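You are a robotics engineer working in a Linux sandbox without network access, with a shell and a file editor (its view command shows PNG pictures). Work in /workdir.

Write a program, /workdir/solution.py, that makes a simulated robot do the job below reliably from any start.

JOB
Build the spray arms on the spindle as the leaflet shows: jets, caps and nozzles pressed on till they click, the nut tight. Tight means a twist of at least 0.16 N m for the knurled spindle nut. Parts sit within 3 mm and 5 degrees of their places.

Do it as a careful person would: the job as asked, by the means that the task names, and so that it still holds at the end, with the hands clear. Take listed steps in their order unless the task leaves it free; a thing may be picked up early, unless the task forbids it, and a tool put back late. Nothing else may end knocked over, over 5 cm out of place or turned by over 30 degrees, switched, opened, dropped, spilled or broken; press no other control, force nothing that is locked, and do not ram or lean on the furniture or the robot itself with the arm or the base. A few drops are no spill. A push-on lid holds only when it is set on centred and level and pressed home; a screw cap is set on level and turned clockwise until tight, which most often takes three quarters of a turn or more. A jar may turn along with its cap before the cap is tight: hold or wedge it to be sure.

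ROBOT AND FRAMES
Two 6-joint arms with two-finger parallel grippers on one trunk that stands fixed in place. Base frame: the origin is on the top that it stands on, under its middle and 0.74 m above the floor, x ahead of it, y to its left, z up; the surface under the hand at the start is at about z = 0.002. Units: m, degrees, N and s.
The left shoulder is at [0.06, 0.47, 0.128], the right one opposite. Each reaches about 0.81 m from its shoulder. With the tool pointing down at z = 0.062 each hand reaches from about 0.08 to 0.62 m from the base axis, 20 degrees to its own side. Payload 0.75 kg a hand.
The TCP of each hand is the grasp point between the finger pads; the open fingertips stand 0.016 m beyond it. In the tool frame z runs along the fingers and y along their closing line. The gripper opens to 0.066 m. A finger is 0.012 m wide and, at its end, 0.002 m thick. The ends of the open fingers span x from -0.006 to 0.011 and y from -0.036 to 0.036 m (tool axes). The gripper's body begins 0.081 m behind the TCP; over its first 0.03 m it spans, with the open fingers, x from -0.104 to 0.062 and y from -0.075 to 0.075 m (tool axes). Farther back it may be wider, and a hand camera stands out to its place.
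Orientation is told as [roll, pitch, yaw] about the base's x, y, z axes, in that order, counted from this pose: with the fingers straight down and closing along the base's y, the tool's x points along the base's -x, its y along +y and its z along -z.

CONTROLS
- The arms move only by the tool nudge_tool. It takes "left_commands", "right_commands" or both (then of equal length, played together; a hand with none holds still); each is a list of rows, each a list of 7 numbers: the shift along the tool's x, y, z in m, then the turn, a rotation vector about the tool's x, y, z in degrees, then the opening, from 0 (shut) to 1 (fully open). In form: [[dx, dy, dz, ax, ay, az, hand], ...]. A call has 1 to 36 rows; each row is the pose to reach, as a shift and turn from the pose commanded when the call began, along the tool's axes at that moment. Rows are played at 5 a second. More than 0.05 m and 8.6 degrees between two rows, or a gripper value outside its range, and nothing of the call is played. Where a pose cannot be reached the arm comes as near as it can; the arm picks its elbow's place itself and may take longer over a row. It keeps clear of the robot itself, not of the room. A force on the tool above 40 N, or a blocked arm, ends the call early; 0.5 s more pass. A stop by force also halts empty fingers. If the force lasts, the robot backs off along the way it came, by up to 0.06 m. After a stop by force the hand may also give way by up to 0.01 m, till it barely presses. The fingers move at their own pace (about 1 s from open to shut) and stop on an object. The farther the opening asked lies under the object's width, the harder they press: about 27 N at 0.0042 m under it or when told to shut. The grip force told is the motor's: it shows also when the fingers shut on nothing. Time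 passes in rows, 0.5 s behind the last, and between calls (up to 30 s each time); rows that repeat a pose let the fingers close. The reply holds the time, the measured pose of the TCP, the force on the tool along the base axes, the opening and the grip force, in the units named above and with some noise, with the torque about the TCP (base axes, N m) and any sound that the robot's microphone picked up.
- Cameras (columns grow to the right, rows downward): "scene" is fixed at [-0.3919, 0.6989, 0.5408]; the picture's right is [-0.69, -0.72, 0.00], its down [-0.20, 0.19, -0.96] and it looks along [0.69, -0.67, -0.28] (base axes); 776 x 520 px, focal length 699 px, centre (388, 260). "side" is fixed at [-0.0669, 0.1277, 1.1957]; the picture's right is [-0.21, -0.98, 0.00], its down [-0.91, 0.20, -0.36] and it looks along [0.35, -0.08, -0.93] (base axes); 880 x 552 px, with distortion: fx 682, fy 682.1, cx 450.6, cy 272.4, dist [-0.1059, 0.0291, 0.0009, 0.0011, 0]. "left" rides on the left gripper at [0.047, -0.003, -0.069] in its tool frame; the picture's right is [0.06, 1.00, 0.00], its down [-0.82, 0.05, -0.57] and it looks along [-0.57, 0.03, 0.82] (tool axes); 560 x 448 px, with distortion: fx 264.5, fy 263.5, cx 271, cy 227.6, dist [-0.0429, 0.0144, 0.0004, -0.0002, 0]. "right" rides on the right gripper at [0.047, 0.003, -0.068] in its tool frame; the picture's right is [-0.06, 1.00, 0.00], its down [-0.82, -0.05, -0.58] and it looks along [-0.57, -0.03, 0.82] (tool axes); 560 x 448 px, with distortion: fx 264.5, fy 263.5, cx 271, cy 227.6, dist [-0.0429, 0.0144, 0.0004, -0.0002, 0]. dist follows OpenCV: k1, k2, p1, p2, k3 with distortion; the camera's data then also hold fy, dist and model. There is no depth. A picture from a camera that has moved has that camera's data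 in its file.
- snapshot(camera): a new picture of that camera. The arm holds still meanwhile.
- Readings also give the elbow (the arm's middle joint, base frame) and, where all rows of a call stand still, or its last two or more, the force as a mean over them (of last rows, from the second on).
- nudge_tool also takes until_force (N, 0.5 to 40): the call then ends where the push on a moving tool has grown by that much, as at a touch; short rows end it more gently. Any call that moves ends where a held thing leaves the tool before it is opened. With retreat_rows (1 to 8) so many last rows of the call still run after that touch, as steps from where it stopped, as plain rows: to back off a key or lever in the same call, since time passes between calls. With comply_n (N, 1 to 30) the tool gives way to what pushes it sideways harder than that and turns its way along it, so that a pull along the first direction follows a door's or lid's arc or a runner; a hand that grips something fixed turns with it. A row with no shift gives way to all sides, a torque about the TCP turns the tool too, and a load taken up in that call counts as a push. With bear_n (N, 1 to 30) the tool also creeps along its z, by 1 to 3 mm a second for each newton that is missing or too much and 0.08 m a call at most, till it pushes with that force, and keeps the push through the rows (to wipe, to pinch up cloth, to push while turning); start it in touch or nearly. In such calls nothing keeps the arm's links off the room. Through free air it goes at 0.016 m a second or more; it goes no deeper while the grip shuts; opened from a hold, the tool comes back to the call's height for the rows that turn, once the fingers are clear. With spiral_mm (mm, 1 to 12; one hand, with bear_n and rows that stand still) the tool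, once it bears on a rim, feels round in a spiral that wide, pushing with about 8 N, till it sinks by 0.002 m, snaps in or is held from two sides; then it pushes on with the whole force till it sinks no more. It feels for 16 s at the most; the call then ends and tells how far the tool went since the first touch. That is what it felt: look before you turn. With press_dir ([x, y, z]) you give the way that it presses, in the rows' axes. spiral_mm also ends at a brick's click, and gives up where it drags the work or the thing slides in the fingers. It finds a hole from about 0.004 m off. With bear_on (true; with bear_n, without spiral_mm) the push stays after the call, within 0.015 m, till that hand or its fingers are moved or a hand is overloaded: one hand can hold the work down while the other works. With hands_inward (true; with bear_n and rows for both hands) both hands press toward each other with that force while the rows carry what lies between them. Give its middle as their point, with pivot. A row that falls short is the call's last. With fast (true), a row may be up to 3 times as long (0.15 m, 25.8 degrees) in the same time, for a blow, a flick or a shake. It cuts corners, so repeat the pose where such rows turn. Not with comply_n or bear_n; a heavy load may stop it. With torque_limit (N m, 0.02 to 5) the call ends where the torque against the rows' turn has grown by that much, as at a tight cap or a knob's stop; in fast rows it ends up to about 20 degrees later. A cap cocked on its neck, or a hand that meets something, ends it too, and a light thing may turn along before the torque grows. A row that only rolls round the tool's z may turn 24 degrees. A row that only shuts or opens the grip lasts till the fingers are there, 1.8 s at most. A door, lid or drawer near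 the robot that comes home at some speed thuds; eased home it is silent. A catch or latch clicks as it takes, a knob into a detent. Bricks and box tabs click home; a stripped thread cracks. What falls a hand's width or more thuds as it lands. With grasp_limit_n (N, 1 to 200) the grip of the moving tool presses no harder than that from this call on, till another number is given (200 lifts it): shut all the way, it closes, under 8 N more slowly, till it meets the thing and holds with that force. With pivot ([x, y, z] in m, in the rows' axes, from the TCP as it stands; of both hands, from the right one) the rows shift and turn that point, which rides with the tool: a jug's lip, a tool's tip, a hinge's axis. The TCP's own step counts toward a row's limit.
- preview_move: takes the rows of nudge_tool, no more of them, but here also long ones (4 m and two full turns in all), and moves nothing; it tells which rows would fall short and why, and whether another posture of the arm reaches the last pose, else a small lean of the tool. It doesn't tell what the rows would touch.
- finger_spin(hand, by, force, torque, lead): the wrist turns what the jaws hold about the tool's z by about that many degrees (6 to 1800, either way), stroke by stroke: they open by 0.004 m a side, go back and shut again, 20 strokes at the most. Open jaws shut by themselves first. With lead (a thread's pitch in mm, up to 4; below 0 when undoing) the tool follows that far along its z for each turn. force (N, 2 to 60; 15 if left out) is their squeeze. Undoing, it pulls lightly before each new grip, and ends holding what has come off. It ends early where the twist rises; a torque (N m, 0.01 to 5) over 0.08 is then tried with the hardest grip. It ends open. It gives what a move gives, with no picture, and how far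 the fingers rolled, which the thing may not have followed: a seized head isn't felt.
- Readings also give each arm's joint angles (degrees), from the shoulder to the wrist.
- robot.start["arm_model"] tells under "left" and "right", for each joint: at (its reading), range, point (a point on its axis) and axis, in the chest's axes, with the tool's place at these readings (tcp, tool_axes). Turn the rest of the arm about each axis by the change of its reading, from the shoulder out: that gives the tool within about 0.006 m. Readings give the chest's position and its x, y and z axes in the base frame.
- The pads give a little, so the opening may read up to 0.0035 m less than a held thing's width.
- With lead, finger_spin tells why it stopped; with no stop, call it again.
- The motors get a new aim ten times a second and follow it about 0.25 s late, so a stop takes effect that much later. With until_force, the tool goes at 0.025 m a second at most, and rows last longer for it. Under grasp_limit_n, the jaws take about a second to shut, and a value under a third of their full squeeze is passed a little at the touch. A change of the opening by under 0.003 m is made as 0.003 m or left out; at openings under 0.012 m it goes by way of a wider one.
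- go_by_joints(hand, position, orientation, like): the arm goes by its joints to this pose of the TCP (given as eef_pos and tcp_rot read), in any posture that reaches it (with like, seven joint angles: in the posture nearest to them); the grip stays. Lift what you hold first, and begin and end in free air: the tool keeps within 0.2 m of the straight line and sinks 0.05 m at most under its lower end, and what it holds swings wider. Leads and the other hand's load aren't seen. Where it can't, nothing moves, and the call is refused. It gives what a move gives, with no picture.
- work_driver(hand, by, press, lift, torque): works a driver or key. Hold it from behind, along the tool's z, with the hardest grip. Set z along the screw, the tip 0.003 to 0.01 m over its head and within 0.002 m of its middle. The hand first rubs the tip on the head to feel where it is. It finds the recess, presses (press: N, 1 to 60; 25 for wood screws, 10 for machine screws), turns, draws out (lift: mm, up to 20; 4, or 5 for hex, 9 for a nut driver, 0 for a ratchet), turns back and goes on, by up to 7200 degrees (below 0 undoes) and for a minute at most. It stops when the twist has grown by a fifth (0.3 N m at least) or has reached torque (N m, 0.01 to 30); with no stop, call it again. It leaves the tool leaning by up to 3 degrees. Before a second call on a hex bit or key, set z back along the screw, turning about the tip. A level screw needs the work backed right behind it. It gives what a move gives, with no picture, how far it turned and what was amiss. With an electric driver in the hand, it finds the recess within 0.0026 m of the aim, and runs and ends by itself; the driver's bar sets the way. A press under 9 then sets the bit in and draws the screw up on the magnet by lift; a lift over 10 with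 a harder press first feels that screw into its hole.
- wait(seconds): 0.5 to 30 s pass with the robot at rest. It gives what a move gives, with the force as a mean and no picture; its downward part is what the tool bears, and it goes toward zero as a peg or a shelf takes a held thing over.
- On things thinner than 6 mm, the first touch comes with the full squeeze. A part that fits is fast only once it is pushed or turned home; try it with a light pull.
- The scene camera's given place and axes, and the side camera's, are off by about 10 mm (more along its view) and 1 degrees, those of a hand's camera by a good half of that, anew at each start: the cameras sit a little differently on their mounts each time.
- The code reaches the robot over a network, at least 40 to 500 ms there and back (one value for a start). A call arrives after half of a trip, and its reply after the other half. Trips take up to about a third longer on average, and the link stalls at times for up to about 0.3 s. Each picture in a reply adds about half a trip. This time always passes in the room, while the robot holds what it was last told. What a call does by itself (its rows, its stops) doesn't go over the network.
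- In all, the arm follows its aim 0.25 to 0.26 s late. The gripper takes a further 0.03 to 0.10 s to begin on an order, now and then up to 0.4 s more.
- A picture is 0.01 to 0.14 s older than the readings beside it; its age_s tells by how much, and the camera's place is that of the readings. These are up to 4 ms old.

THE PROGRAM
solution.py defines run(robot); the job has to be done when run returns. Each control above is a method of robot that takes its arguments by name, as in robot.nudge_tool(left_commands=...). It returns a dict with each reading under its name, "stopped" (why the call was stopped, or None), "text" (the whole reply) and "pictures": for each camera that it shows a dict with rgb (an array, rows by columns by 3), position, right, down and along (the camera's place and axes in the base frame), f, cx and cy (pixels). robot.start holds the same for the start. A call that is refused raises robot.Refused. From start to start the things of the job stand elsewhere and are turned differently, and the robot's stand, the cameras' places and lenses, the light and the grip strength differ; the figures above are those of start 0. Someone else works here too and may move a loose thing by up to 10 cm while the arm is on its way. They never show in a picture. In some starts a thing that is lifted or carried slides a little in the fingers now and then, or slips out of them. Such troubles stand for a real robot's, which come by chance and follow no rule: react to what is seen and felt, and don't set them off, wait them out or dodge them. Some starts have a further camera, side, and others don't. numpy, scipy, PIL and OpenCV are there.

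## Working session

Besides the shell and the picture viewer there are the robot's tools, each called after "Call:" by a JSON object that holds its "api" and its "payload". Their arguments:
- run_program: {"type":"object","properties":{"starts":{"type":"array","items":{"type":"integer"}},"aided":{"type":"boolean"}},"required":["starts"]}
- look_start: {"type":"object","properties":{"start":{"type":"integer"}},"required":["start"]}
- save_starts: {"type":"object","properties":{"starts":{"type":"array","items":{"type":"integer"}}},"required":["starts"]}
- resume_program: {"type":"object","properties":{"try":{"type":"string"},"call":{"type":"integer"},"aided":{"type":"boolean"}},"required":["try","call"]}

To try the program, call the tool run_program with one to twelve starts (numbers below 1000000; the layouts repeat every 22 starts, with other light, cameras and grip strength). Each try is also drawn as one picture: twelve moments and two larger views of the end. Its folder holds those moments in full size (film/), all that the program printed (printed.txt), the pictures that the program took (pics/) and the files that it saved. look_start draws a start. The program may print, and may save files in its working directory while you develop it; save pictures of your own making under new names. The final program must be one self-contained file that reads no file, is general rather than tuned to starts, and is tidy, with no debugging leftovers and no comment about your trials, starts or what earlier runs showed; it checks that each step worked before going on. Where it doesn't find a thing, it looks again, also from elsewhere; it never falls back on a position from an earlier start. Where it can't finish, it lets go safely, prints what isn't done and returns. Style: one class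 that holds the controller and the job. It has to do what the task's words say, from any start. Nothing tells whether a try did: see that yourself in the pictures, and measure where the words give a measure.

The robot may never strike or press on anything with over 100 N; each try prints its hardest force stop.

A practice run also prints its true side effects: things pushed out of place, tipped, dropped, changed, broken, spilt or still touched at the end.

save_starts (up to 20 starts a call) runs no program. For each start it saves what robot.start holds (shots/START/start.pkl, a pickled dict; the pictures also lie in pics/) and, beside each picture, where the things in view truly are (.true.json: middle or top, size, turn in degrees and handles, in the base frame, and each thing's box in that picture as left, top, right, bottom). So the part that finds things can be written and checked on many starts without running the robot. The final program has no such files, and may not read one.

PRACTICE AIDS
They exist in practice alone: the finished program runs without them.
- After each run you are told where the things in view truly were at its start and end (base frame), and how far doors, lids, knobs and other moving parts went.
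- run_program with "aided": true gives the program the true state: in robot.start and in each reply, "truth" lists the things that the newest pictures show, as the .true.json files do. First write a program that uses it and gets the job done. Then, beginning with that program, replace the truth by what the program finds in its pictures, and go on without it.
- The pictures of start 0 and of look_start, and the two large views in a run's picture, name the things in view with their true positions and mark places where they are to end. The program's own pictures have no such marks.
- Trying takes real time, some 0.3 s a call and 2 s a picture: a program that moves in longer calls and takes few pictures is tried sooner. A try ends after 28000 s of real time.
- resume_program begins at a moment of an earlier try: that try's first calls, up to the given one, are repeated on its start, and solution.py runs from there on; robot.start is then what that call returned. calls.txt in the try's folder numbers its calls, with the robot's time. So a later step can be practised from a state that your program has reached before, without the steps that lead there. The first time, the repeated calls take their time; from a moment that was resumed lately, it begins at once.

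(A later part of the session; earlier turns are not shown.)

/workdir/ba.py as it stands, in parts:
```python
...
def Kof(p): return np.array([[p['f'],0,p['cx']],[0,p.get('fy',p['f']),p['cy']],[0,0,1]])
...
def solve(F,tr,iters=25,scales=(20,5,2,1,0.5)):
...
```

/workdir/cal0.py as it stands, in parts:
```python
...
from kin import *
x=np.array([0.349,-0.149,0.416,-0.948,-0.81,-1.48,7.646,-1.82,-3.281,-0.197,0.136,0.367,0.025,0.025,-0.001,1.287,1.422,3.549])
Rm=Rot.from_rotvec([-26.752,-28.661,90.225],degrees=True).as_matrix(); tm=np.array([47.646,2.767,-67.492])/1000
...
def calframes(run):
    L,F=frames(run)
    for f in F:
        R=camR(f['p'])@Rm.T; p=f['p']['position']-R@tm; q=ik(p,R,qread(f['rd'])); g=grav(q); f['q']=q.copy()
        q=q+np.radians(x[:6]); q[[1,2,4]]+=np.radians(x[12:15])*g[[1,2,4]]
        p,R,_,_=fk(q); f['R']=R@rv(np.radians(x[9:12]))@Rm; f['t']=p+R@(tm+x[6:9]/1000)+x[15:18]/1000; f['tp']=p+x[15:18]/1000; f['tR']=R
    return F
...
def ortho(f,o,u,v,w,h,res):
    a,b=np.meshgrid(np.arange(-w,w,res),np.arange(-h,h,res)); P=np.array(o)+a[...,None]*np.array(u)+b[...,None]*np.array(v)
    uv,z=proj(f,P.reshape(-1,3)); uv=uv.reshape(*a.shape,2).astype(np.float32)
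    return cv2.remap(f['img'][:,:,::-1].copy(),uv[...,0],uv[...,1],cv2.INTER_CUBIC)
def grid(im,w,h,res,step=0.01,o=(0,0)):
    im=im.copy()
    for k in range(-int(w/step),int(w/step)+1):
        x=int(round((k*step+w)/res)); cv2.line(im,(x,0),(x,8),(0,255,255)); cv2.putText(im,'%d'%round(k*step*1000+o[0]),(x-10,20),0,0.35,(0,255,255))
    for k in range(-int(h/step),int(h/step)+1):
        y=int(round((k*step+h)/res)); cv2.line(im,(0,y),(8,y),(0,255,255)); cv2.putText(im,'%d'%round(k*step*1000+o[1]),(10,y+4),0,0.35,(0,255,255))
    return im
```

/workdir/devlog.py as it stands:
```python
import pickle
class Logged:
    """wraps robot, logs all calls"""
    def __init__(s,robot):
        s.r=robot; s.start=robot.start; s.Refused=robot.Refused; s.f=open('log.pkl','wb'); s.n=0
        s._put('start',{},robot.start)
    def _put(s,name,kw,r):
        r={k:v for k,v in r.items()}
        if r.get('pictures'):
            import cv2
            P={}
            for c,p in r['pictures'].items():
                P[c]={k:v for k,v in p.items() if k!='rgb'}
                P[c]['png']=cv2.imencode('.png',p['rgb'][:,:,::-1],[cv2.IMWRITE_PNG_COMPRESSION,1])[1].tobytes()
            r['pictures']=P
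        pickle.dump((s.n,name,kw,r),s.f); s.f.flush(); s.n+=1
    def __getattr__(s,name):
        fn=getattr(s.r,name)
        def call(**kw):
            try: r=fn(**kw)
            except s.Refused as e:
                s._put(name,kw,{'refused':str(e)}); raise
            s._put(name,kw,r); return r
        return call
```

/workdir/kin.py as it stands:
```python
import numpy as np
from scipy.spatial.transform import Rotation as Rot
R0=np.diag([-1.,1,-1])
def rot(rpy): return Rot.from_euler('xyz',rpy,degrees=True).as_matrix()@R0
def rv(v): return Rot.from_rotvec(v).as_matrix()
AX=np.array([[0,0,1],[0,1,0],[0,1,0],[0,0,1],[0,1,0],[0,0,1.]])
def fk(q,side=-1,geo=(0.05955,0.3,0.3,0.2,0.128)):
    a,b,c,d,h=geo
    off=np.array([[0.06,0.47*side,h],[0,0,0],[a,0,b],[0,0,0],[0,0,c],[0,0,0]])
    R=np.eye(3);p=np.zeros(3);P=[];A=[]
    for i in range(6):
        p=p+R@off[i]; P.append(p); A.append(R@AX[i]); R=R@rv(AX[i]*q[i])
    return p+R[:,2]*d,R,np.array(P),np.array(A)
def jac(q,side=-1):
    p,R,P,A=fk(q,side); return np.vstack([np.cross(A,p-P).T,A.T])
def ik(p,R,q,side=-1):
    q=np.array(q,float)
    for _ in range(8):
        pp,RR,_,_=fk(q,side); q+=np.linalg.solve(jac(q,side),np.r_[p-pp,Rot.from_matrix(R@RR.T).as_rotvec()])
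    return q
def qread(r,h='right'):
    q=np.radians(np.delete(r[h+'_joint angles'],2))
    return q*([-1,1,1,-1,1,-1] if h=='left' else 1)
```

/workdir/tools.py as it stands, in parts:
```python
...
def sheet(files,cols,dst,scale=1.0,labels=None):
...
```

```bash
cd /workdir
sed -i 's/,1.287,1.422,3.549\])/,1.287,1.422,2.2])/' cal0.py
python3 - <<'E'
from cal0 import *
F=calframes('008_start0'); D={f['n']:f for f in F}; print(list(D))
F5=calframes('005_start0'); E={f['n']:f for f in F5}
def u(a): a=np.radians(a); return [np.cos(a),np.sin(a),0]
r=.00018
ims=[grid(ortho(D[42],[.475,-.066,.025],u(89),u(-1),.17,.025,r),.17,.025,r),grid(ortho(D[42],[.475,-.066,.018],u(89),u(-1),.17,.025,r),.17,.025,r),
 grid(ortho(E[35],[.475,-.368,.018],u(88),u(-2),.17,.025,r),.17,.025,r),
 grid(ortho(E[41],[.475,-.368,.02],u(88),[0,0,-1],.17,.025,r),.17,.025,r,o=(0,-20)),grid(ortho(E[53],[.475,-.066,.02],u(89),[0,0,-1],.17,.025,r),.17,.025,r,o=(0,-20))]
sheet(ims,1,'tmp/a.png')
E
```

```text
[0, 5, 6, 8, 10, 12, 14, 17, 22, 23, 27, 29, 30, 32, 33, 35, 36, 42, 43, 46, 50, 52, 54, 58, 61, 62, 66, 68, 69, 71, 72, 74, 76]
```

View /workdir/tmp/a.png

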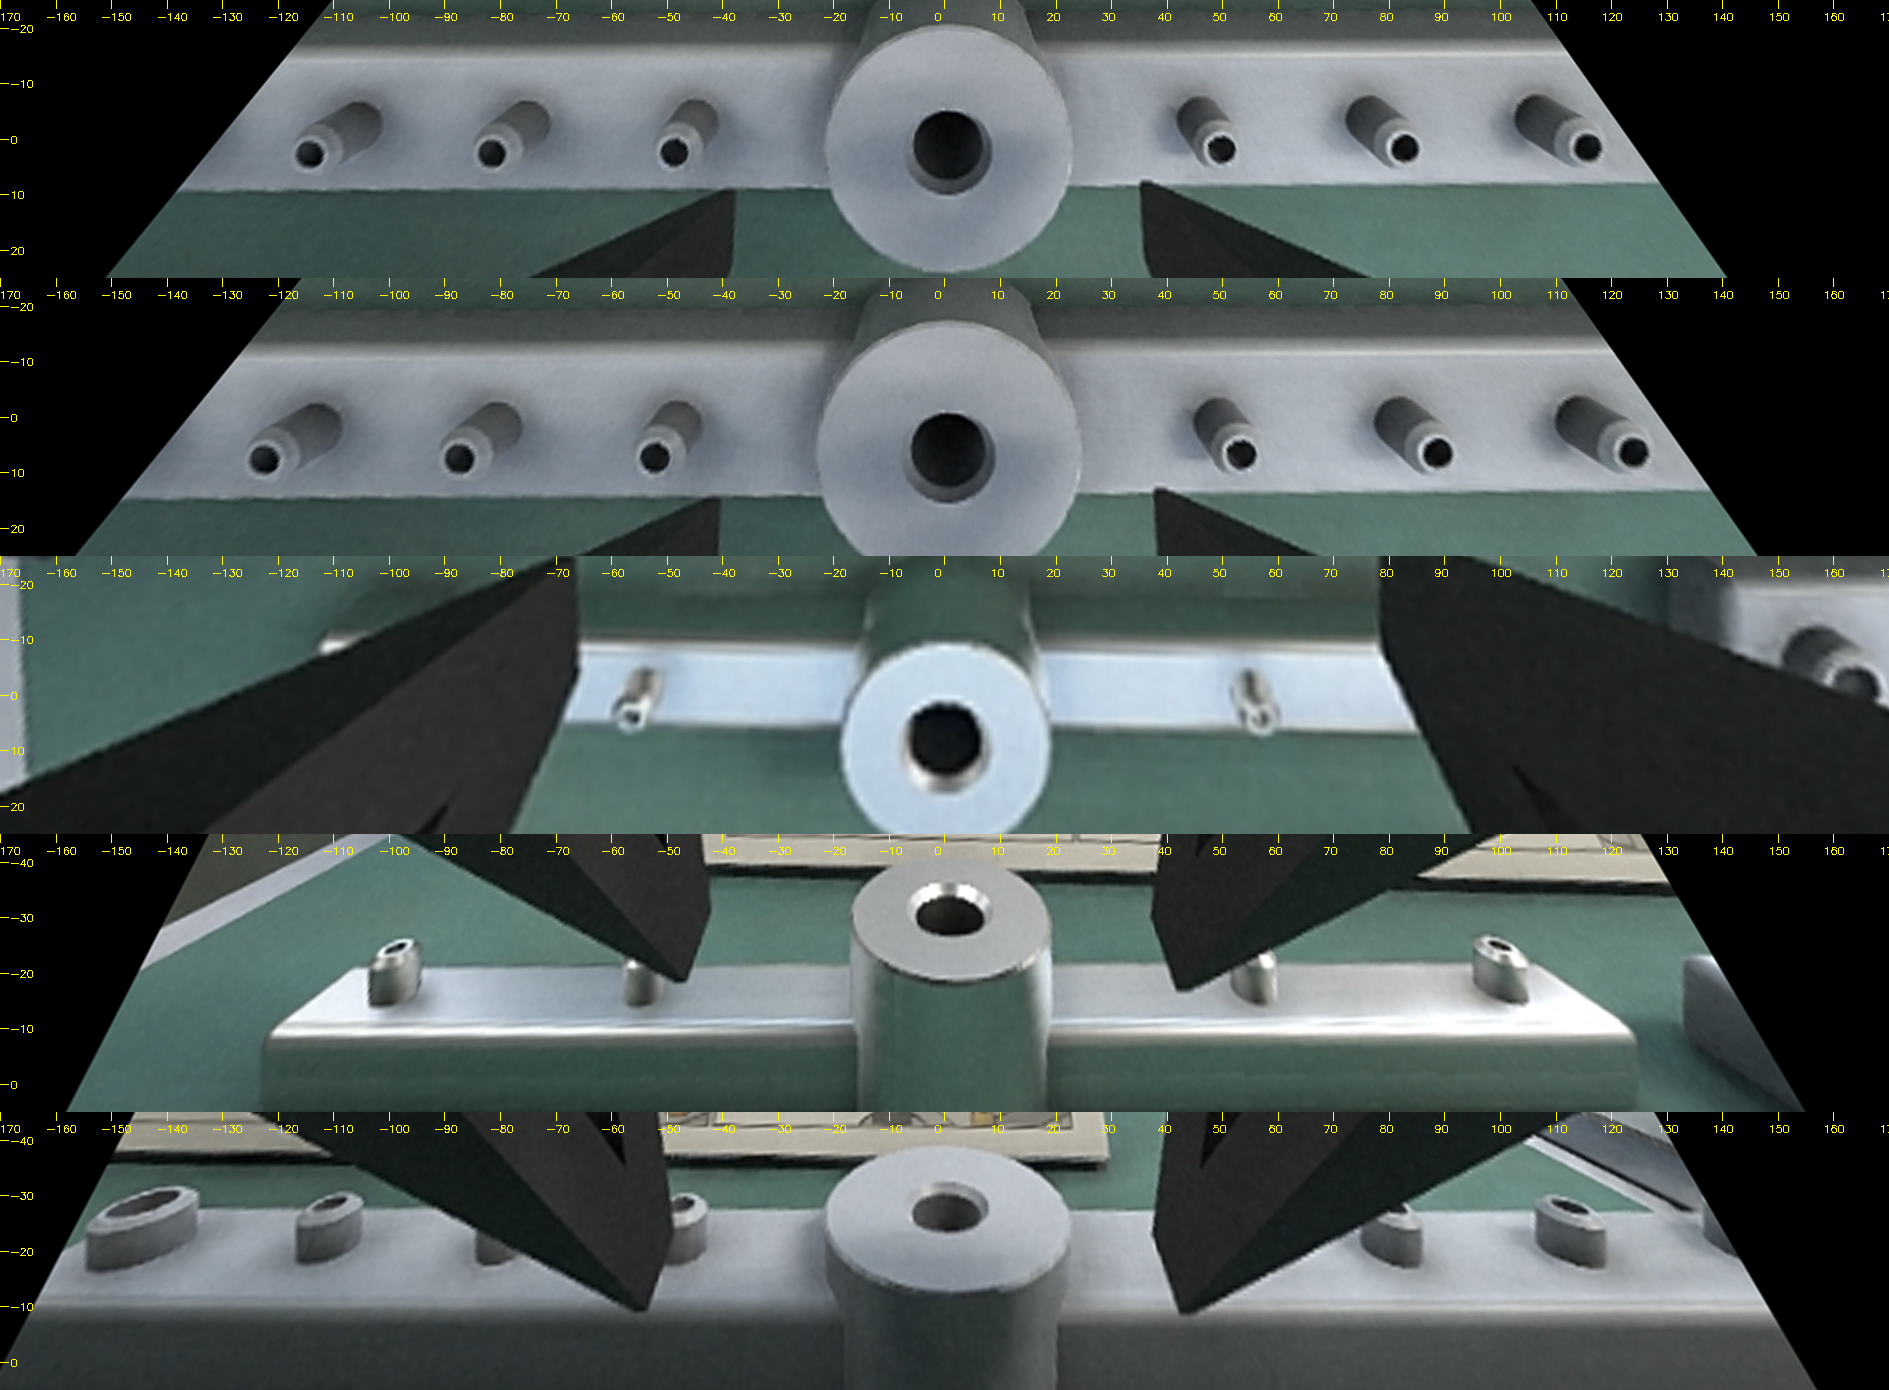

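```bash
cd /workdir; mkdir -p src; cat > src/vis.py <<'E'
import cv2
import numpy as np
from types import SimpleNamespace
from scipy.spatial.transform import Rotation

MM = 0.001


def turn(vector):
    """Rotation matrix of a rotation vector (rad)."""
    return cv2.Rodrigues(np.asarray(vector, float))[0]


def pose(position=(0, 0, 0), rotation=None):
    """4 x 4 pose."""
    result = np.eye(4)
    result[:3, 3] = position
    if rotation is not None:
        result[:3, :3] = rotation
    return result


def carry(frame, points):
    """Points given in a frame, told in that frame's parent."""
    return np.asarray(points) @ frame[:3, :3].T + frame[:3, 3]


def project(view, points):
    """Pixels of points, and whether each lies in the picture."""
    local = (points - view.camera[:3, 3]) @ view.camera[:3, :3]
    x, y = local[..., 0] / np.maximum(local[..., 2], 1e-3), local[..., 1] / np.maximum(local[..., 2], 1e-3)
    k1, k2, p1, p2, k3 = view.dist
    r2 = np.minimum(x * x + y * y, 4.0)
    gain = 1 + r2 * (k1 + r2 * (k2 + r2 * k3))
    u = view.lens[0, 0] * (x * gain + 2 * p1 * x * y + p2 * (r2 + 2 * x * x)) + view.lens[0, 2]
    v = view.lens[1, 1] * (y * gain + 2 * p2 * x * y + p1 * (r2 + 2 * y * y)) + view.lens[1, 2]
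    rows, columns = view.lab.shape[:2]
    return np.stack([u, v], -1), (local[..., 2] > 0.01) & (u > 3) & (u < columns - 4) & (v > 3) & (v < rows - 4)


def sample(image, pixels):
    """Bilinear samples of an image at a 2-D array of pixels."""
    return cv2.remap(image, pixels.astype(np.float32), None, cv2.INTER_LINEAR, borderMode=cv2.BORDER_REPLICATE)


def cone(z0, z1, r0, r1=None, x=0.0, y=0.0, rims=(True, True)):
    """Upright truncated cone, sizes in mm."""
    return SimpleNamespace(round=True, x=x * MM, y=y * MM, z0=z0 * MM, z1=z1 * MM, a=r0 * MM,
                           b=(r0 if r1 is None else r1) * MM, rims=rims)


def circle(z, r, x=0.0, y=0.0):
    """Mouth of a bore, sizes in mm."""
    return cone(z, z, r, x=x, y=y, rims=(False, True))


def box(z0, z1, half_x, half_y, x=0.0, y=0.0, rims=(True, True)):
    """Upright box, sizes in mm."""
    return SimpleNamespace(round=False, x=x * MM, y=y * MM, z0=z0 * MM, z1=z1 * MM, a=half_x * MM, b=half_y * MM, rims=rims)


def hidden(shape, points, eye, margin=-0.15 * MM):
    """Whether a shape, grown by a margin, stands between the points and the eye (all in its frame)."""
    rays = eye - points
    rays = np.where(np.abs(rays) < 1e-9, 1e-9, rays)
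    result = np.zeros(len(points), bool)
    for solid in shape:
        if solid.z1 - solid.z0 < 0.5 * MM:
            continue
        start = points - [solid.x, solid.y, 0]
        ends = (np.array([[solid.z0 - margin], [solid.z1 + margin]]) - start[:, 2]) / rays[:, 2]
        near, far = np.maximum(ends.min(0), 0), np.minimum(ends.max(0), 1)
        if solid.round:
            slope = (solid.b - solid.a) / (solid.z1 - solid.z0)
            radius, growth = solid.a + margin + slope * (start[:, 2] - solid.z0), slope * rays[:, 2]
            a = rays[:, 0] ** 2 + rays[:, 1] ** 2 - growth ** 2
            b = start[:, 0] * rays[:, 0] + start[:, 1] * rays[:, 1] - radius * growth
            c = start[:, 0] ** 2 + start[:, 1] ** 2 - radius ** 2
            steps = np.array([near, far, np.clip(-b / np.maximum(a, 1e-12), near, far)])
            result |= (near < far) & ((a * steps ** 2 + 2 * b * steps + c).min(0) < 0)
        else:
            for axis, half in enumerate((solid.a + margin, solid.b + margin)):
                ends = (np.array([[-half], [half]]) - start[:, axis]) / rays[:, axis]
                near, far = np.maximum(near, ends.min(0)), np.minimum(far, ends.max(0))
            result |= near < far
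    return result


def outline(shape, eye, step):
    """Points and tangents of a shape's edges as seen from the eye (all in its frame)."""
    points, tangents = [], []

    def line(start, end):
        start, span = np.array(start), np.subtract(end, start)
        length = np.linalg.norm(span)
        count = int(np.clip(length / step, 1, 40))
        points.append(start + span * ((np.arange(count) + 0.5) / count)[:, None])
        tangents.append(np.tile(span / length, (count, 1)))

    for solid in shape:
        centre = np.array([solid.x, solid.y, 0])
        if solid.round:
            for wanted, z, radius in zip(solid.rims, (solid.z0, solid.z1), (solid.a, solid.b)):
                if wanted:
                    angle = np.linspace(0, 2 * np.pi, int(np.clip(2 * np.pi * radius / step, 10, 48)), endpoint=False)
                    points.append(centre + np.stack([radius * np.cos(angle), radius * np.sin(angle), 0 * angle + z], 1))
                    tangents.append(np.stack([-np.sin(angle), np.cos(angle), 0 * angle], 1))
            if solid.z1 - solid.z0 > 1.5 * MM:
                x, y, z = eye - centre
                cosine = (solid.a + (solid.b - solid.a) * (z - solid.z0) / (solid.z1 - solid.z0)) / max(np.hypot(x, y), 1e-6)
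                for sign in (-1, 1) if abs(cosine) < 0.95 else ():
                    angle = np.arctan2(y, x) + sign * np.arccos(cosine)
                    out = np.array([np.cos(angle), np.sin(angle), 0])
                    line(centre + solid.a * out + [0, 0, solid.z0], centre + solid.b * out + [0, 0, solid.z1])
        else:
            corners = centre + np.array([[1, 1, 0], [-1, 1, 0], [-1, -1, 0], [1, -1, 0]]) * [solid.a, solid.b, 0]
            for k in range(4):
                for wanted, z in zip(solid.rims, (solid.z0, solid.z1)):
                    if wanted:
                        line(corners[k - 1] + [0, 0, z], corners[k] + [0, 0, z])
                if solid.z1 - solid.z0 > 20 * MM:
                    line(corners[k] + [0, 0, solid.z0], corners[k] + [0, 0, solid.z1])
    points, tangents = np.vstack(points), np.vstack(tangents)
    keep = ~hidden(shape, points, eye)
    return points[keep], tangents[keep]


def edge_points(view, shape, place, covers=()):
    """The edge points of a placed shape that a view can show: points (in the shape's frame), pixels and normals."""
    eye = carry(np.linalg.inv(place), view.camera[:3, 3])
    points, tangents = outline(shape, eye, 3 * np.linalg.norm(eye) / view.lens[0, 0])
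    world = carry(place, points)
    pixels, keep = project(view, world)
    along = project(view, carry(place, points + 0.2 * MM * tangents))[0] - pixels
    normals = along[:, ::-1] * [1, -1] / (np.linalg.norm(along, axis=1, keepdims=True) + 1e-9)
    for cover, where in covers:
        back = np.linalg.inv(where)
        keep &= ~hidden(cover, carry(back, world), carry(back, view.camera[:3, 3]), 0.4 * MM)
    if view.fingers is not None and keep.any():
        keep &= sample(view.fingers, pixels[None])[0] == 0
    return points[keep], pixels[keep], normals[keep]


def find_edges(view, pixels, normals, reach, tint=1.0):
    """Distance along each normal to the likeliest edge within reach (px), and that edge's strength."""
    steps = np.arange(-reach - 1.5, reach + 1.51, 0.5)
    line = pixels[:, None] + steps[:, None] * normals[:, None]
    side = normals[:, None, ::-1] * [1, -1]
    colour = (sample(view.lab, line) + sample(view.lab, line + side) + sample(view.lab, line - side)) / 3
    slope = np.linalg.norm((colour[:, 3:] - colour[:, :-3]) * np.float32([1, tint, tint]), axis=2)
    steps = (steps[3:] + steps[:-3]) / 2
    left, middle, right = slope[:, :-2], slope[:, 1:-1], slope[:, 2:]
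    score = np.sqrt(middle) * ((middle >= left) & (middle > right)) * np.exp(-0.5 * (steps[1:-1] / reach) ** 2)
    rows, best = np.arange(len(pixels)), score.argmax(1)
    left, middle, right = left[rows, best], middle[rows, best], right[rows, best]
    shift = 0.25 * (right - left) / np.maximum(2 * middle - left - right, 1e-6)
    return steps[1:-1][best] + np.clip(shift, -0.25, 0.25), middle * (score[rows, best] > 0)
E
cat > dimfit.py <<'E'
from cal0 import *
import sys; sys.path.insert(0,'/workdir/src')
from vis import *
def mkview(f):
    lab=cv2.cvtColor(f['img'].astype(np.float32)/255,cv2.COLOR_RGB2Lab)
    dark=(cv2.blur(f['img'].max(2),(3,3))<70).astype(np.uint8); n,l=cv2.connectedComponents(dark); m=np.isin(l,[k for k in set(l[-1,:40])|set(l[-1,-40:]) if k]).astype(np.uint8)
    return SimpleNamespace(camera=pose(f['t'],f['R']),lens=Kof(f['p']),dist=np.array(f['p']['dist']),lab=lab,fingers=cv2.dilate(m,np.ones((7,7)))*255,img=f['img'],n=f['n'])
def dimfit(fn,x0,views,names,reaches=(4,3,2,1.5,1.5),tint=1.0,covers=()):
    # fn(x)->(shape,pose); point-to-line matching through re-sampled outlines
    x=np.array(x0,float)
    for reach in reaches:
        obs=[]; sh,pl=fn(x)
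        for v in views:
            P,uv,nn=edge_points(v,sh,pl,covers)
            if len(P)<5: continue
            d,s=find_edges(v,uv,nn,reach,tint); J=[]
            for k in range(len(x)):
                y=x.copy(); y[k]+=0.002; sh2,pl2=fn(y)
                eye=carry(np.linalg.inv(pl),v.camera[:3,3]); P2,_=outline(sh2,carry(np.linalg.inv(pl2),v.camera[:3,3]),3*np.linalg.norm(eye)/v.lens[0,0])
                from scipy.spatial import cKDTree
                dd,ii=cKDTree(P2).query(P); j=((project(v,carry(pl2,P2[ii]))[0]-uv)*nn).sum(1)/0.002; j[dd>2e-5]=0; J.append(j)
            obs.append((np.array(J).T,d,np.clip(s/10,0,1)*(s>2)))
        J,d,w=[np.concatenate(a) for a in zip(*obs)]; dx=np.zeros(len(x))
        for it in range(8):
            W=w/(1+((d-J@dx)/(reach/4))**2); H=J.T@(J*W[:,None])+np.eye(len(x))*0.3; dx=np.linalg.solve(H,J.T@(W*d))
        x+=dx
    print({n:round(float(a),2) for n,a in zip(names.split(),x)},'inl',round(((abs(d-J@dx)<.7)&(w>0)).mean(),2),len(d))
    return x
def overlay(v,items,box=None,s=4):
    im=cv2.resize(v.img[:,:,::-1],None,fx=s,fy=s,interpolation=cv2.INTER_CUBIC).copy(); U=[]
    for sh,pl in items:
        P,uv,nn=edge_points(v,sh,pl); U.append(uv)
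        for u in uv: cv2.circle(im,tuple(((u+.5)*s).astype(int)),1,(255,0,255),-1)
    U=np.vstack(U); a=np.maximum(U.min(0)-8,0); b=U.max(0)+8
    return im[int(a[1]*s):int(b[1]*s),int(a[0]*s):int(b[0]*s)]
def at(x,y,z,yaw=0): return pose(np.array([x,y,z])/1000,turn([0,0,np.radians(yaw)]))
E
python3 - <<'E'
from dimfit import *
F4=calframes('004_start0')[1:43]; F5=calframes('005_start0')[1:24]
V4=[mkview(f) for f in F4]; V5=[mkview(f) for f in F5]; V=V4+V5
def stand(x):
    X,Y,Z,yaw,zp,hx,hy,zs,sx,sy,py,px,ph,pz,rc,zc,rs,zsh,rt,zt=x
    return [box(0,zp,hx,hy,rims=(False,True)),box(0,zs,sx,sy,rims=(False,True))]+[box(zs,pz,px,ph,y=s*py,rims=(False,True)) for s in(-1,1)]+[cone(zp,18,28,21,rims=(False,False)),cone(18,zc,rc,rims=(False,True)),cone(zc,zsh,rs,rims=(False,True)),cone(zsh,zt,rt,rims=(False,True))],at(X,Y,2,yaw)
x=dimfit(stand,[343,-230,2,0,6,45,55,4,14,145,132,12,9,52,21,40,6,153,4,166],V,'X Y Z yaw zp hx hy zs sx sy py px ph pz rc zc rs zsh rt zt')
o=[overlay(V5[2],[stand(x)],s=3)]
def wash(x):
    X,Y,yaw,zb,hx,hy,rh,zh,rb,p0,dp,rs,rl,zs,rm=x
    return [box(0,zb,hx,hy,rims=(True,True)),cone(0,zh,rh),circle(zh,rb)]+[c for s in(-1,1) for k in range(4) for c in (cone(zb,zs-1,rl if k==3 else rs,y=s*(p0+k*dp),rims=(False,False)),circle(zs,rm if k<3 else rm+rl-rs,y=s*(p0+k*dp)))],at(X,Y,2,yaw)
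x=dimfit(wash,[475,-66,-1,18,12,162,21,26,7,48,32,4,6.5,26,2.4],V5[12:20]+V4[:5]+V4[24:26],'X Y yaw zb hx hy rh zh rb p0 dp rs rl zs rm')
o.append(overlay(V5[17],[wash(x)],s=3))
def rinse(x):
    X,Y,yaw,zb,hx,hy,rh,zh,rb,p0,p1,rs,zs=x
    return [box(0,zb,hx,hy,rims=(False,True)),cone(0,zh,rh,rims=(False,True)),circle(zh,rb)]+[cone(zb,zs,rs,y=s*p,rims=(False,False)) for s in(-1,1) for p in (p0,p1)],at(X,Y,2,yaw)
x=dimfit(rinse,[475,-368,-2,13,8,116,17,30,7,54,98,3,21],V5[8:14]+V4[:5]+V4[26:28],'X Y yaw zb hx hy rh zh rb p0 p1 rs zs')
o.append(overlay(V5[12],[rinse(x)],s=3))
def ring(x): return [cone(0,x[2],x[3]),circle(x[2],x[4])],at(x[0],x[1],2)
for n,x0 in (('ring',[238,-326,12,16.5,7]),('washer',[236,-405,9,14.5,7]),('sleeve',[293,-477,22,11.5,7])): print(n); x=dimfit(ring,x0,V,'X Y h r rb')
def jet(x): return [cone(0,x[2],x[3],rims=(True,True)),cone(x[2],x[4],x[3],x[5],rims=(False,True))],at(x[0],x[1],2)
for n,x0 in (('jet',[394,-95,11,8.3,18,5]),('jet',[421,-240,11,8.3,18,5]),('jet',[357,43,11,8.3,18,5]),('cap',[422,-303,14,11,16,10]),('cap',[281,-62,14,11,16,10]),('noz',[249,-512,11,7,17,4])):
    print(n); x=dimfit(jet,x0,V,'X Y h0 r h r1',tint=2)
    if x0[0] in(394,422): o.append(overlay(V5[16 if n=='jet' else 12],[jet(x)],s=6))
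cv2.imwrite('tmp/a.png',np.vstack([np.pad(i,((0,0),(0,1700-i.shape[1]),(0,0))) for i in o[:3]]+[np.pad(np.hstack([i[:400] if i.shape[0]>400 else np.pad(i,((0,400-i.shape[0]),(0,0),(0,0))) for i in o[3:]]),((0,0),(0,1700-sum(i.shape[1] for i in o[3:])),(0,0)))]))
E
```

```text
{'X': 342.41, 'Y': -230.11, 'Z': 2.0, 'yaw': -0.04, 'zp': 7.18, 'hx': 43.89, 'hy': 54.35, 'zs': 5.06, 'sx': 14.39, 'sy': 144.43, 'py': 130.0, 'px': 11.67, 'ph': 9.45, 'pz': 50.67, 'rc': 20.61, 'zc': 39.77, 'rs': 5.87, 'zsh': 151.95, 'rt': 3.16, 'zt': 165.78} inl 0.83 16206
{'X': 474.86, 'Y': -66.11, 'yaw': -0.71, 'zb': 16.13, 'hx': 13.61, 'hy': 161.4, 'rh': 21.74, 'zh': 25.46, 'rb': 6.08, 'p0': 47.56, 'dp': 32.57, 'rs': 4.22, 'rl': 6.15, 'zs': 25.87, 'rm': 1.99} inl 0.79 2513
{'X': 474.99, 'Y': -367.58, 'yaw': -2.14, 'zb': 13.32, 'hx': 7.68, 'hy': 114.48, 'rh': 17.62, 'zh': 28.6, 'rb': 5.83, 'p0': 54.66, 'p1': 99.41, 'rs': 3.34, 'zs': 21.0} inl 0.78 1224
ring
{'X': 238.74, 'Y': -326.24, 'h': 12.07, 'r': 16.79, 'rb': 6.21} inl 0.83 2163
washer
{'X': 236.76, 'Y': -404.9, 'h': 8.65, 'r': 14.85, 'rb': 6.18} inl 0.78 1476
sleeve
{'X': 293.61, 'Y': -476.92, 'h': 21.59, 'r': 11.78, 'rb': 6.84} inl 0.78 1192
jet
{'X': 393.9, 'Y': -94.38, 'h0': 11.26, 'r': 8.46, 'h': 18.27, 'r1': 5.37} inl 0.74 1588
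jet
{'X': 421.63, 'Y': -239.93, 'h0': 10.78, 'r': 8.45, 'h': 17.76, 'r1': 5.38} inl 0.68 1744
jet
{'X': 356.97, 'Y': 42.84, 'h0': 12.76, 'r': 8.27, 'h': 18.37, 'r1': 5.22} inl 0.82 985
cap
{'X': 421.85, 'Y': -303.05, 'h0': 14.81, 'r': 10.68, 'h': 14.9, 'r1': 10.61} inl 0.82 2378
cap
{'X': 281.56, 'Y': -61.82, 'h0': 15.93, 'r': 10.67, 'h': 15.88, 'r1': 10.71} inl 0.77 1885
noz
{'X': 248.92, 'Y': -511.72, 'h0': 8.39, 'r': 7.06, 'h': 16.91, 'r1': 4.06} inl 0.82 438
```

```bash
cd /workdir; ls; cat kin.py; cat ex.py; cat solution.py
```

```text
__pycache__
ba.py
cal0.py
devlog.py
dimfit.py
ex.py
fric.py
kin.py
pics
plot_st.py
runs
shots
solution.py
src
start0
tmp
tools.py
import numpy as np
from scipy.spatial.transform import Rotation as Rot
R0=np.diag([-1.,1,-1])
def rot(rpy): return Rot.from_euler('xyz',rpy,degrees=True).as_matrix()@R0
def rv(v): return Rot.from_rotvec(v).as_matrix()
AX=np.array([[0,0,1],[0,1,0],[0,1,0],[0,0,1],[0,1,0],[0,0,1.]])
def fk(q,side=-1,geo=(0.05955,0.3,0.3,0.2,0.128)):
    a,b,c,d,h=geo
    off=np.array([[0.06,0.47*side,h],[0,0,0],[a,0,b],[0,0,0],[0,0,c],[0,0,0]])
    R=np.eye(3);p=np.zeros(3);P=[];A=[]
    for i in range(6):
        p=p+R@off[i]; P.append(p); A.append(R@AX[i]); R=R@rv(AX[i]*q[i])
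    return p+R[:,2]*d,R,np.array(P),np.array(A)
def jac(q,side=-1):
    p,R,P,A=fk(q,side); return np.vstack([np.cross(A,p-P).T,A.T])
def ik(p,R,q,side=-1):
    q=np.array(q,float)
    for _ in range(8):
        pp,RR,_,_=fk(q,side); q+=np.linalg.solve(jac(q,side),np.r_[p-pp,Rot.from_matrix(R@RR.T).as_rotvec()])
    return q
def qread(r,h='right'):
    q=np.radians(np.delete(r[h+'_joint angles'],2))
    return q*([-1,1,1,-1,1,-1] if h=='left' else 1)
import sys; sys.path.insert(0,'/workdir')
import numpy as np
from kin import *
from devlog import Logged
np.set_printoptions(precision=3,suppress=True,linewidth=200)
x=np.array([0.349,-0.149,0.416,-0.948,-0.81,-1.48,7.646,-1.82,-3.281,-0.197,0.136,0.367,0.025,0.025,-0.001,1.287,1.422,3.549])
def grav(q):
    p,R,P,A=fk(q); tau=np.zeros(6)
    for j,c,m in ((1,(P[1]+P[2])/2,0.8),(2,(P[2]+P[4])/2,0.75),(5,P[4]+R[:,2]*0.08,0.7)):
        for i in range(j+1): tau[i]+=A[i]@np.cross(c-P[i],[0,0,-9.8*m])
    return tau
OFF=np.radians(x[:6]+[0,0.1,0.075,0,0,0]); BASE=np.array([1.287,1.422,1.0])/1000
class Ex:
    def __init__(s,robot):
        s.r=Logged(robot); s.take(robot.start); s.g=s.rd['right_gripper_width']/0.066; s.g=min(s.g,1); s.qc=s.q+np.radians([0,-.5,-.5,0,0,0])
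    def take(s,r):
        s.rd=r; s.q=ik(np.array(r['right_eef_pos']),rot(r['right_tcp_rot']),qread(r)); s.p,s.R=fk(s.q+OFF)[:2]; s.p=s.p+BASE
    def sync(s):
        p,R=fk(s.q+np.radians([0,-.5,-.5,0,0,0]))[:2]
        s.take(s.r.go_by_joints(hand='right',position=p.tolist(),orientation=Rot.from_matrix(R@R0).as_euler('xyz',degrees=True).tolist())); s.qc=ik(p,R,s.q)
    def band(s,q):
        g=grav(q); return np.radians([-.13,-.27*g[1],-1.0,-.15,-.2,-.15]),np.radians([.13,0,0,.15,.2,.15])
    def move(s,p,rpy=None,g=None,v=0.025,hold=0,say=True,**kw):
        if g is not None: s.g=g
        R=s.R if rpy is None else rot(rpy); d=np.array(p)-s.p; w=Rot.from_matrix(R@s.R.T).as_rotvec()
        n=int(max(np.linalg.norm(d)/v,np.degrees(np.linalg.norm(w))/6))+1
        pc,Rc=fk(s.qc)[:2]; q=s.q.copy(); e=s.qc-s.q; rows=[]; Q=[s.qc]
        for k in range(1,n+1):
            qn=ik(s.p+d*k/n-BASE,rv(w*k/n)@s.R,q+OFF)-OFF; lo,hi=s.band(qn); dq=qn-q; u=np.clip(dq/np.radians(0.05),-1,1)
            e=e+np.abs(u)*(np.where(u>0,hi,lo)-e); q=qn; pp,RR=fk(q+e)[:2]; Q.append(q+e)
            rows.append(list(Rc.T@(pp-pc))+list(Rot.from_matrix(Rc.T@RR).as_rotvec(degrees=True))+[s.g])
        s.take(s.r.nudge_tool(right_commands=rows+[rows[-1]]*hold,**kw)); s.qc=q+e
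        if s.rd['stopped']:
            C=[Q[i]+(Q[i+1]-Q[i])*u for i in range(len(Q)-1) for u in np.linspace(0,1,20)]; s.qc=min(C,key=lambda c:np.linalg.norm(fk(c)[0]-s.rd['right_eef_pos']))
        if say: s.say(f'move {np.round(p,4)} err {((s.p-p)*1000).round(1)} dq {np.degrees(s.q-q).round(2)}')
    def say(s,t):
        r=s.rd; print(s.r.n-1,t,r['right_ft_force'],r['right_gripper_width'],r['right_gripper_force'],[l[:110] for l in r['text'].split('\n') if not l.startswith(('left','right_','chest','clock','right joints'))])
    def fine(s,p,rpy=None,n=3):
        for k in range(n):
            s.move(p,rpy)
            if np.linalg.norm(s.p-p)<0.0005: break
    def grip(s,g,**kw):
        s.g=g; s.take(s.r.nudge_tool(right_commands=[[0,0,0,0,0,0,g]]*2,**kw)); s.say('grip')
    def snap(s,c='right'): s.T=s.r.snapshot(camera=c).get('truth'); return s.T
    def where(s,name,p,c='side'):
        T=[t for t in s.snap(c) if t['name']==name]
        if not T: print('not seen',name); return None
        t=min(T,key=lambda t:np.linalg.norm(np.array(t['centre'][:2])-p[:2])); print('   TRUE',name,t['centre'],t['yaw'],t['tilt'],t['foot_top_z']); return np.array(t['centre'])
    def tcp(s,tip,rpy): return np.array(tip)-rot(rpy)@[0.004,0,0.017]
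    def tip(s): return s.p+s.R@[0.004,0,0.017]
    def to(s,tip,rpy,n=1,tol=0.0006,**kw):
        for k in range(n):
            s.move(s.tcp(tip,rpy),rpy,say=False,**kw)
            if np.linalg.norm((s.tip()-tip)*[1,1,.4])<tol: break
        s.say(f'to {np.round(tip,4)} n={k+1} err {((s.tip()-tip)*1000).round(1)} rot {Rot.from_matrix(s.R@rot(rpy).T).as_rotvec(degrees=True).round(1)}')
    def pick(s,name,p,rpy,ztip,g=0.7,high=0.19):
        p=np.array(p,float); s.to([*s.tip()[:2],high],rpy); s.to([*p[:2],high],rpy,g=g); s.to([*p[:2],0.05],rpy); s.snap()
        if name: p=s.where(name,p,'right')
        s.to([*p[:2],0.04],rpy,2); s.snap(); s.to([*p[:2],ztip],rpy,3,0.001); s.snap(); s.grip(0); s.snap(); t=s.tip()
        s.to([*p[:2],0.05],rpy); s.snap(); s.to([*p[:2],high],rpy); return t
import sys,pickle; sys.path.insert(0,'/workdir')
from ex import *
def run(robot):
    e=Ex(robot); e.sync(); S=np.array([.343,-.2302,0]); A=[0,0,0]
    e.pick('bearing ring',[.238,-.326],A,0.004,0.8)
    e.to(S+[0,0,.19],A); e.snap(); e.to(S+[0,0,.172],A,5); e.snap(); e.where('bearing ring',S,'right')
    e.to(S+[0,0,.160],A,3); e.snap(); e.to(S+[0,0,.14],A); e.snap(); e.where('bearing ring',S,'right')
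    e.to(S+[0,0,.085],A,v=0.01); e.snap(); e.where('bearing ring',S,'right')
    e.grip(0.7); e.snap(); e.where('bearing ring',S,'right'); e.to(S+[0,0,.19],A)
    e.where('bearing ring',S)
    A=[0,-10,0]
    e.pick('wash arm',[.475,-.066],A,0.019,0.9)
    e.where('wash arm',S)
    e.to(S+[0,0,.205],A); e.snap(); e.to(S+[0,0,.187],A,5); e.snap(); e.where('wash arm',S,'right')
    e.to(S+[0,0,.175],A,3); e.snap(); e.to(S+[0,0,.14],A); e.snap(); e.where('wash arm',S,'right')
    e.to(S+[0,0,.10],A,v=0.01); e.snap(); e.where('wash arm',S,'right')
    e.grip(0.9); e.snap(); e.to(S+[0,0,.19],A); e.snap(); e.where('wash arm',S)
```

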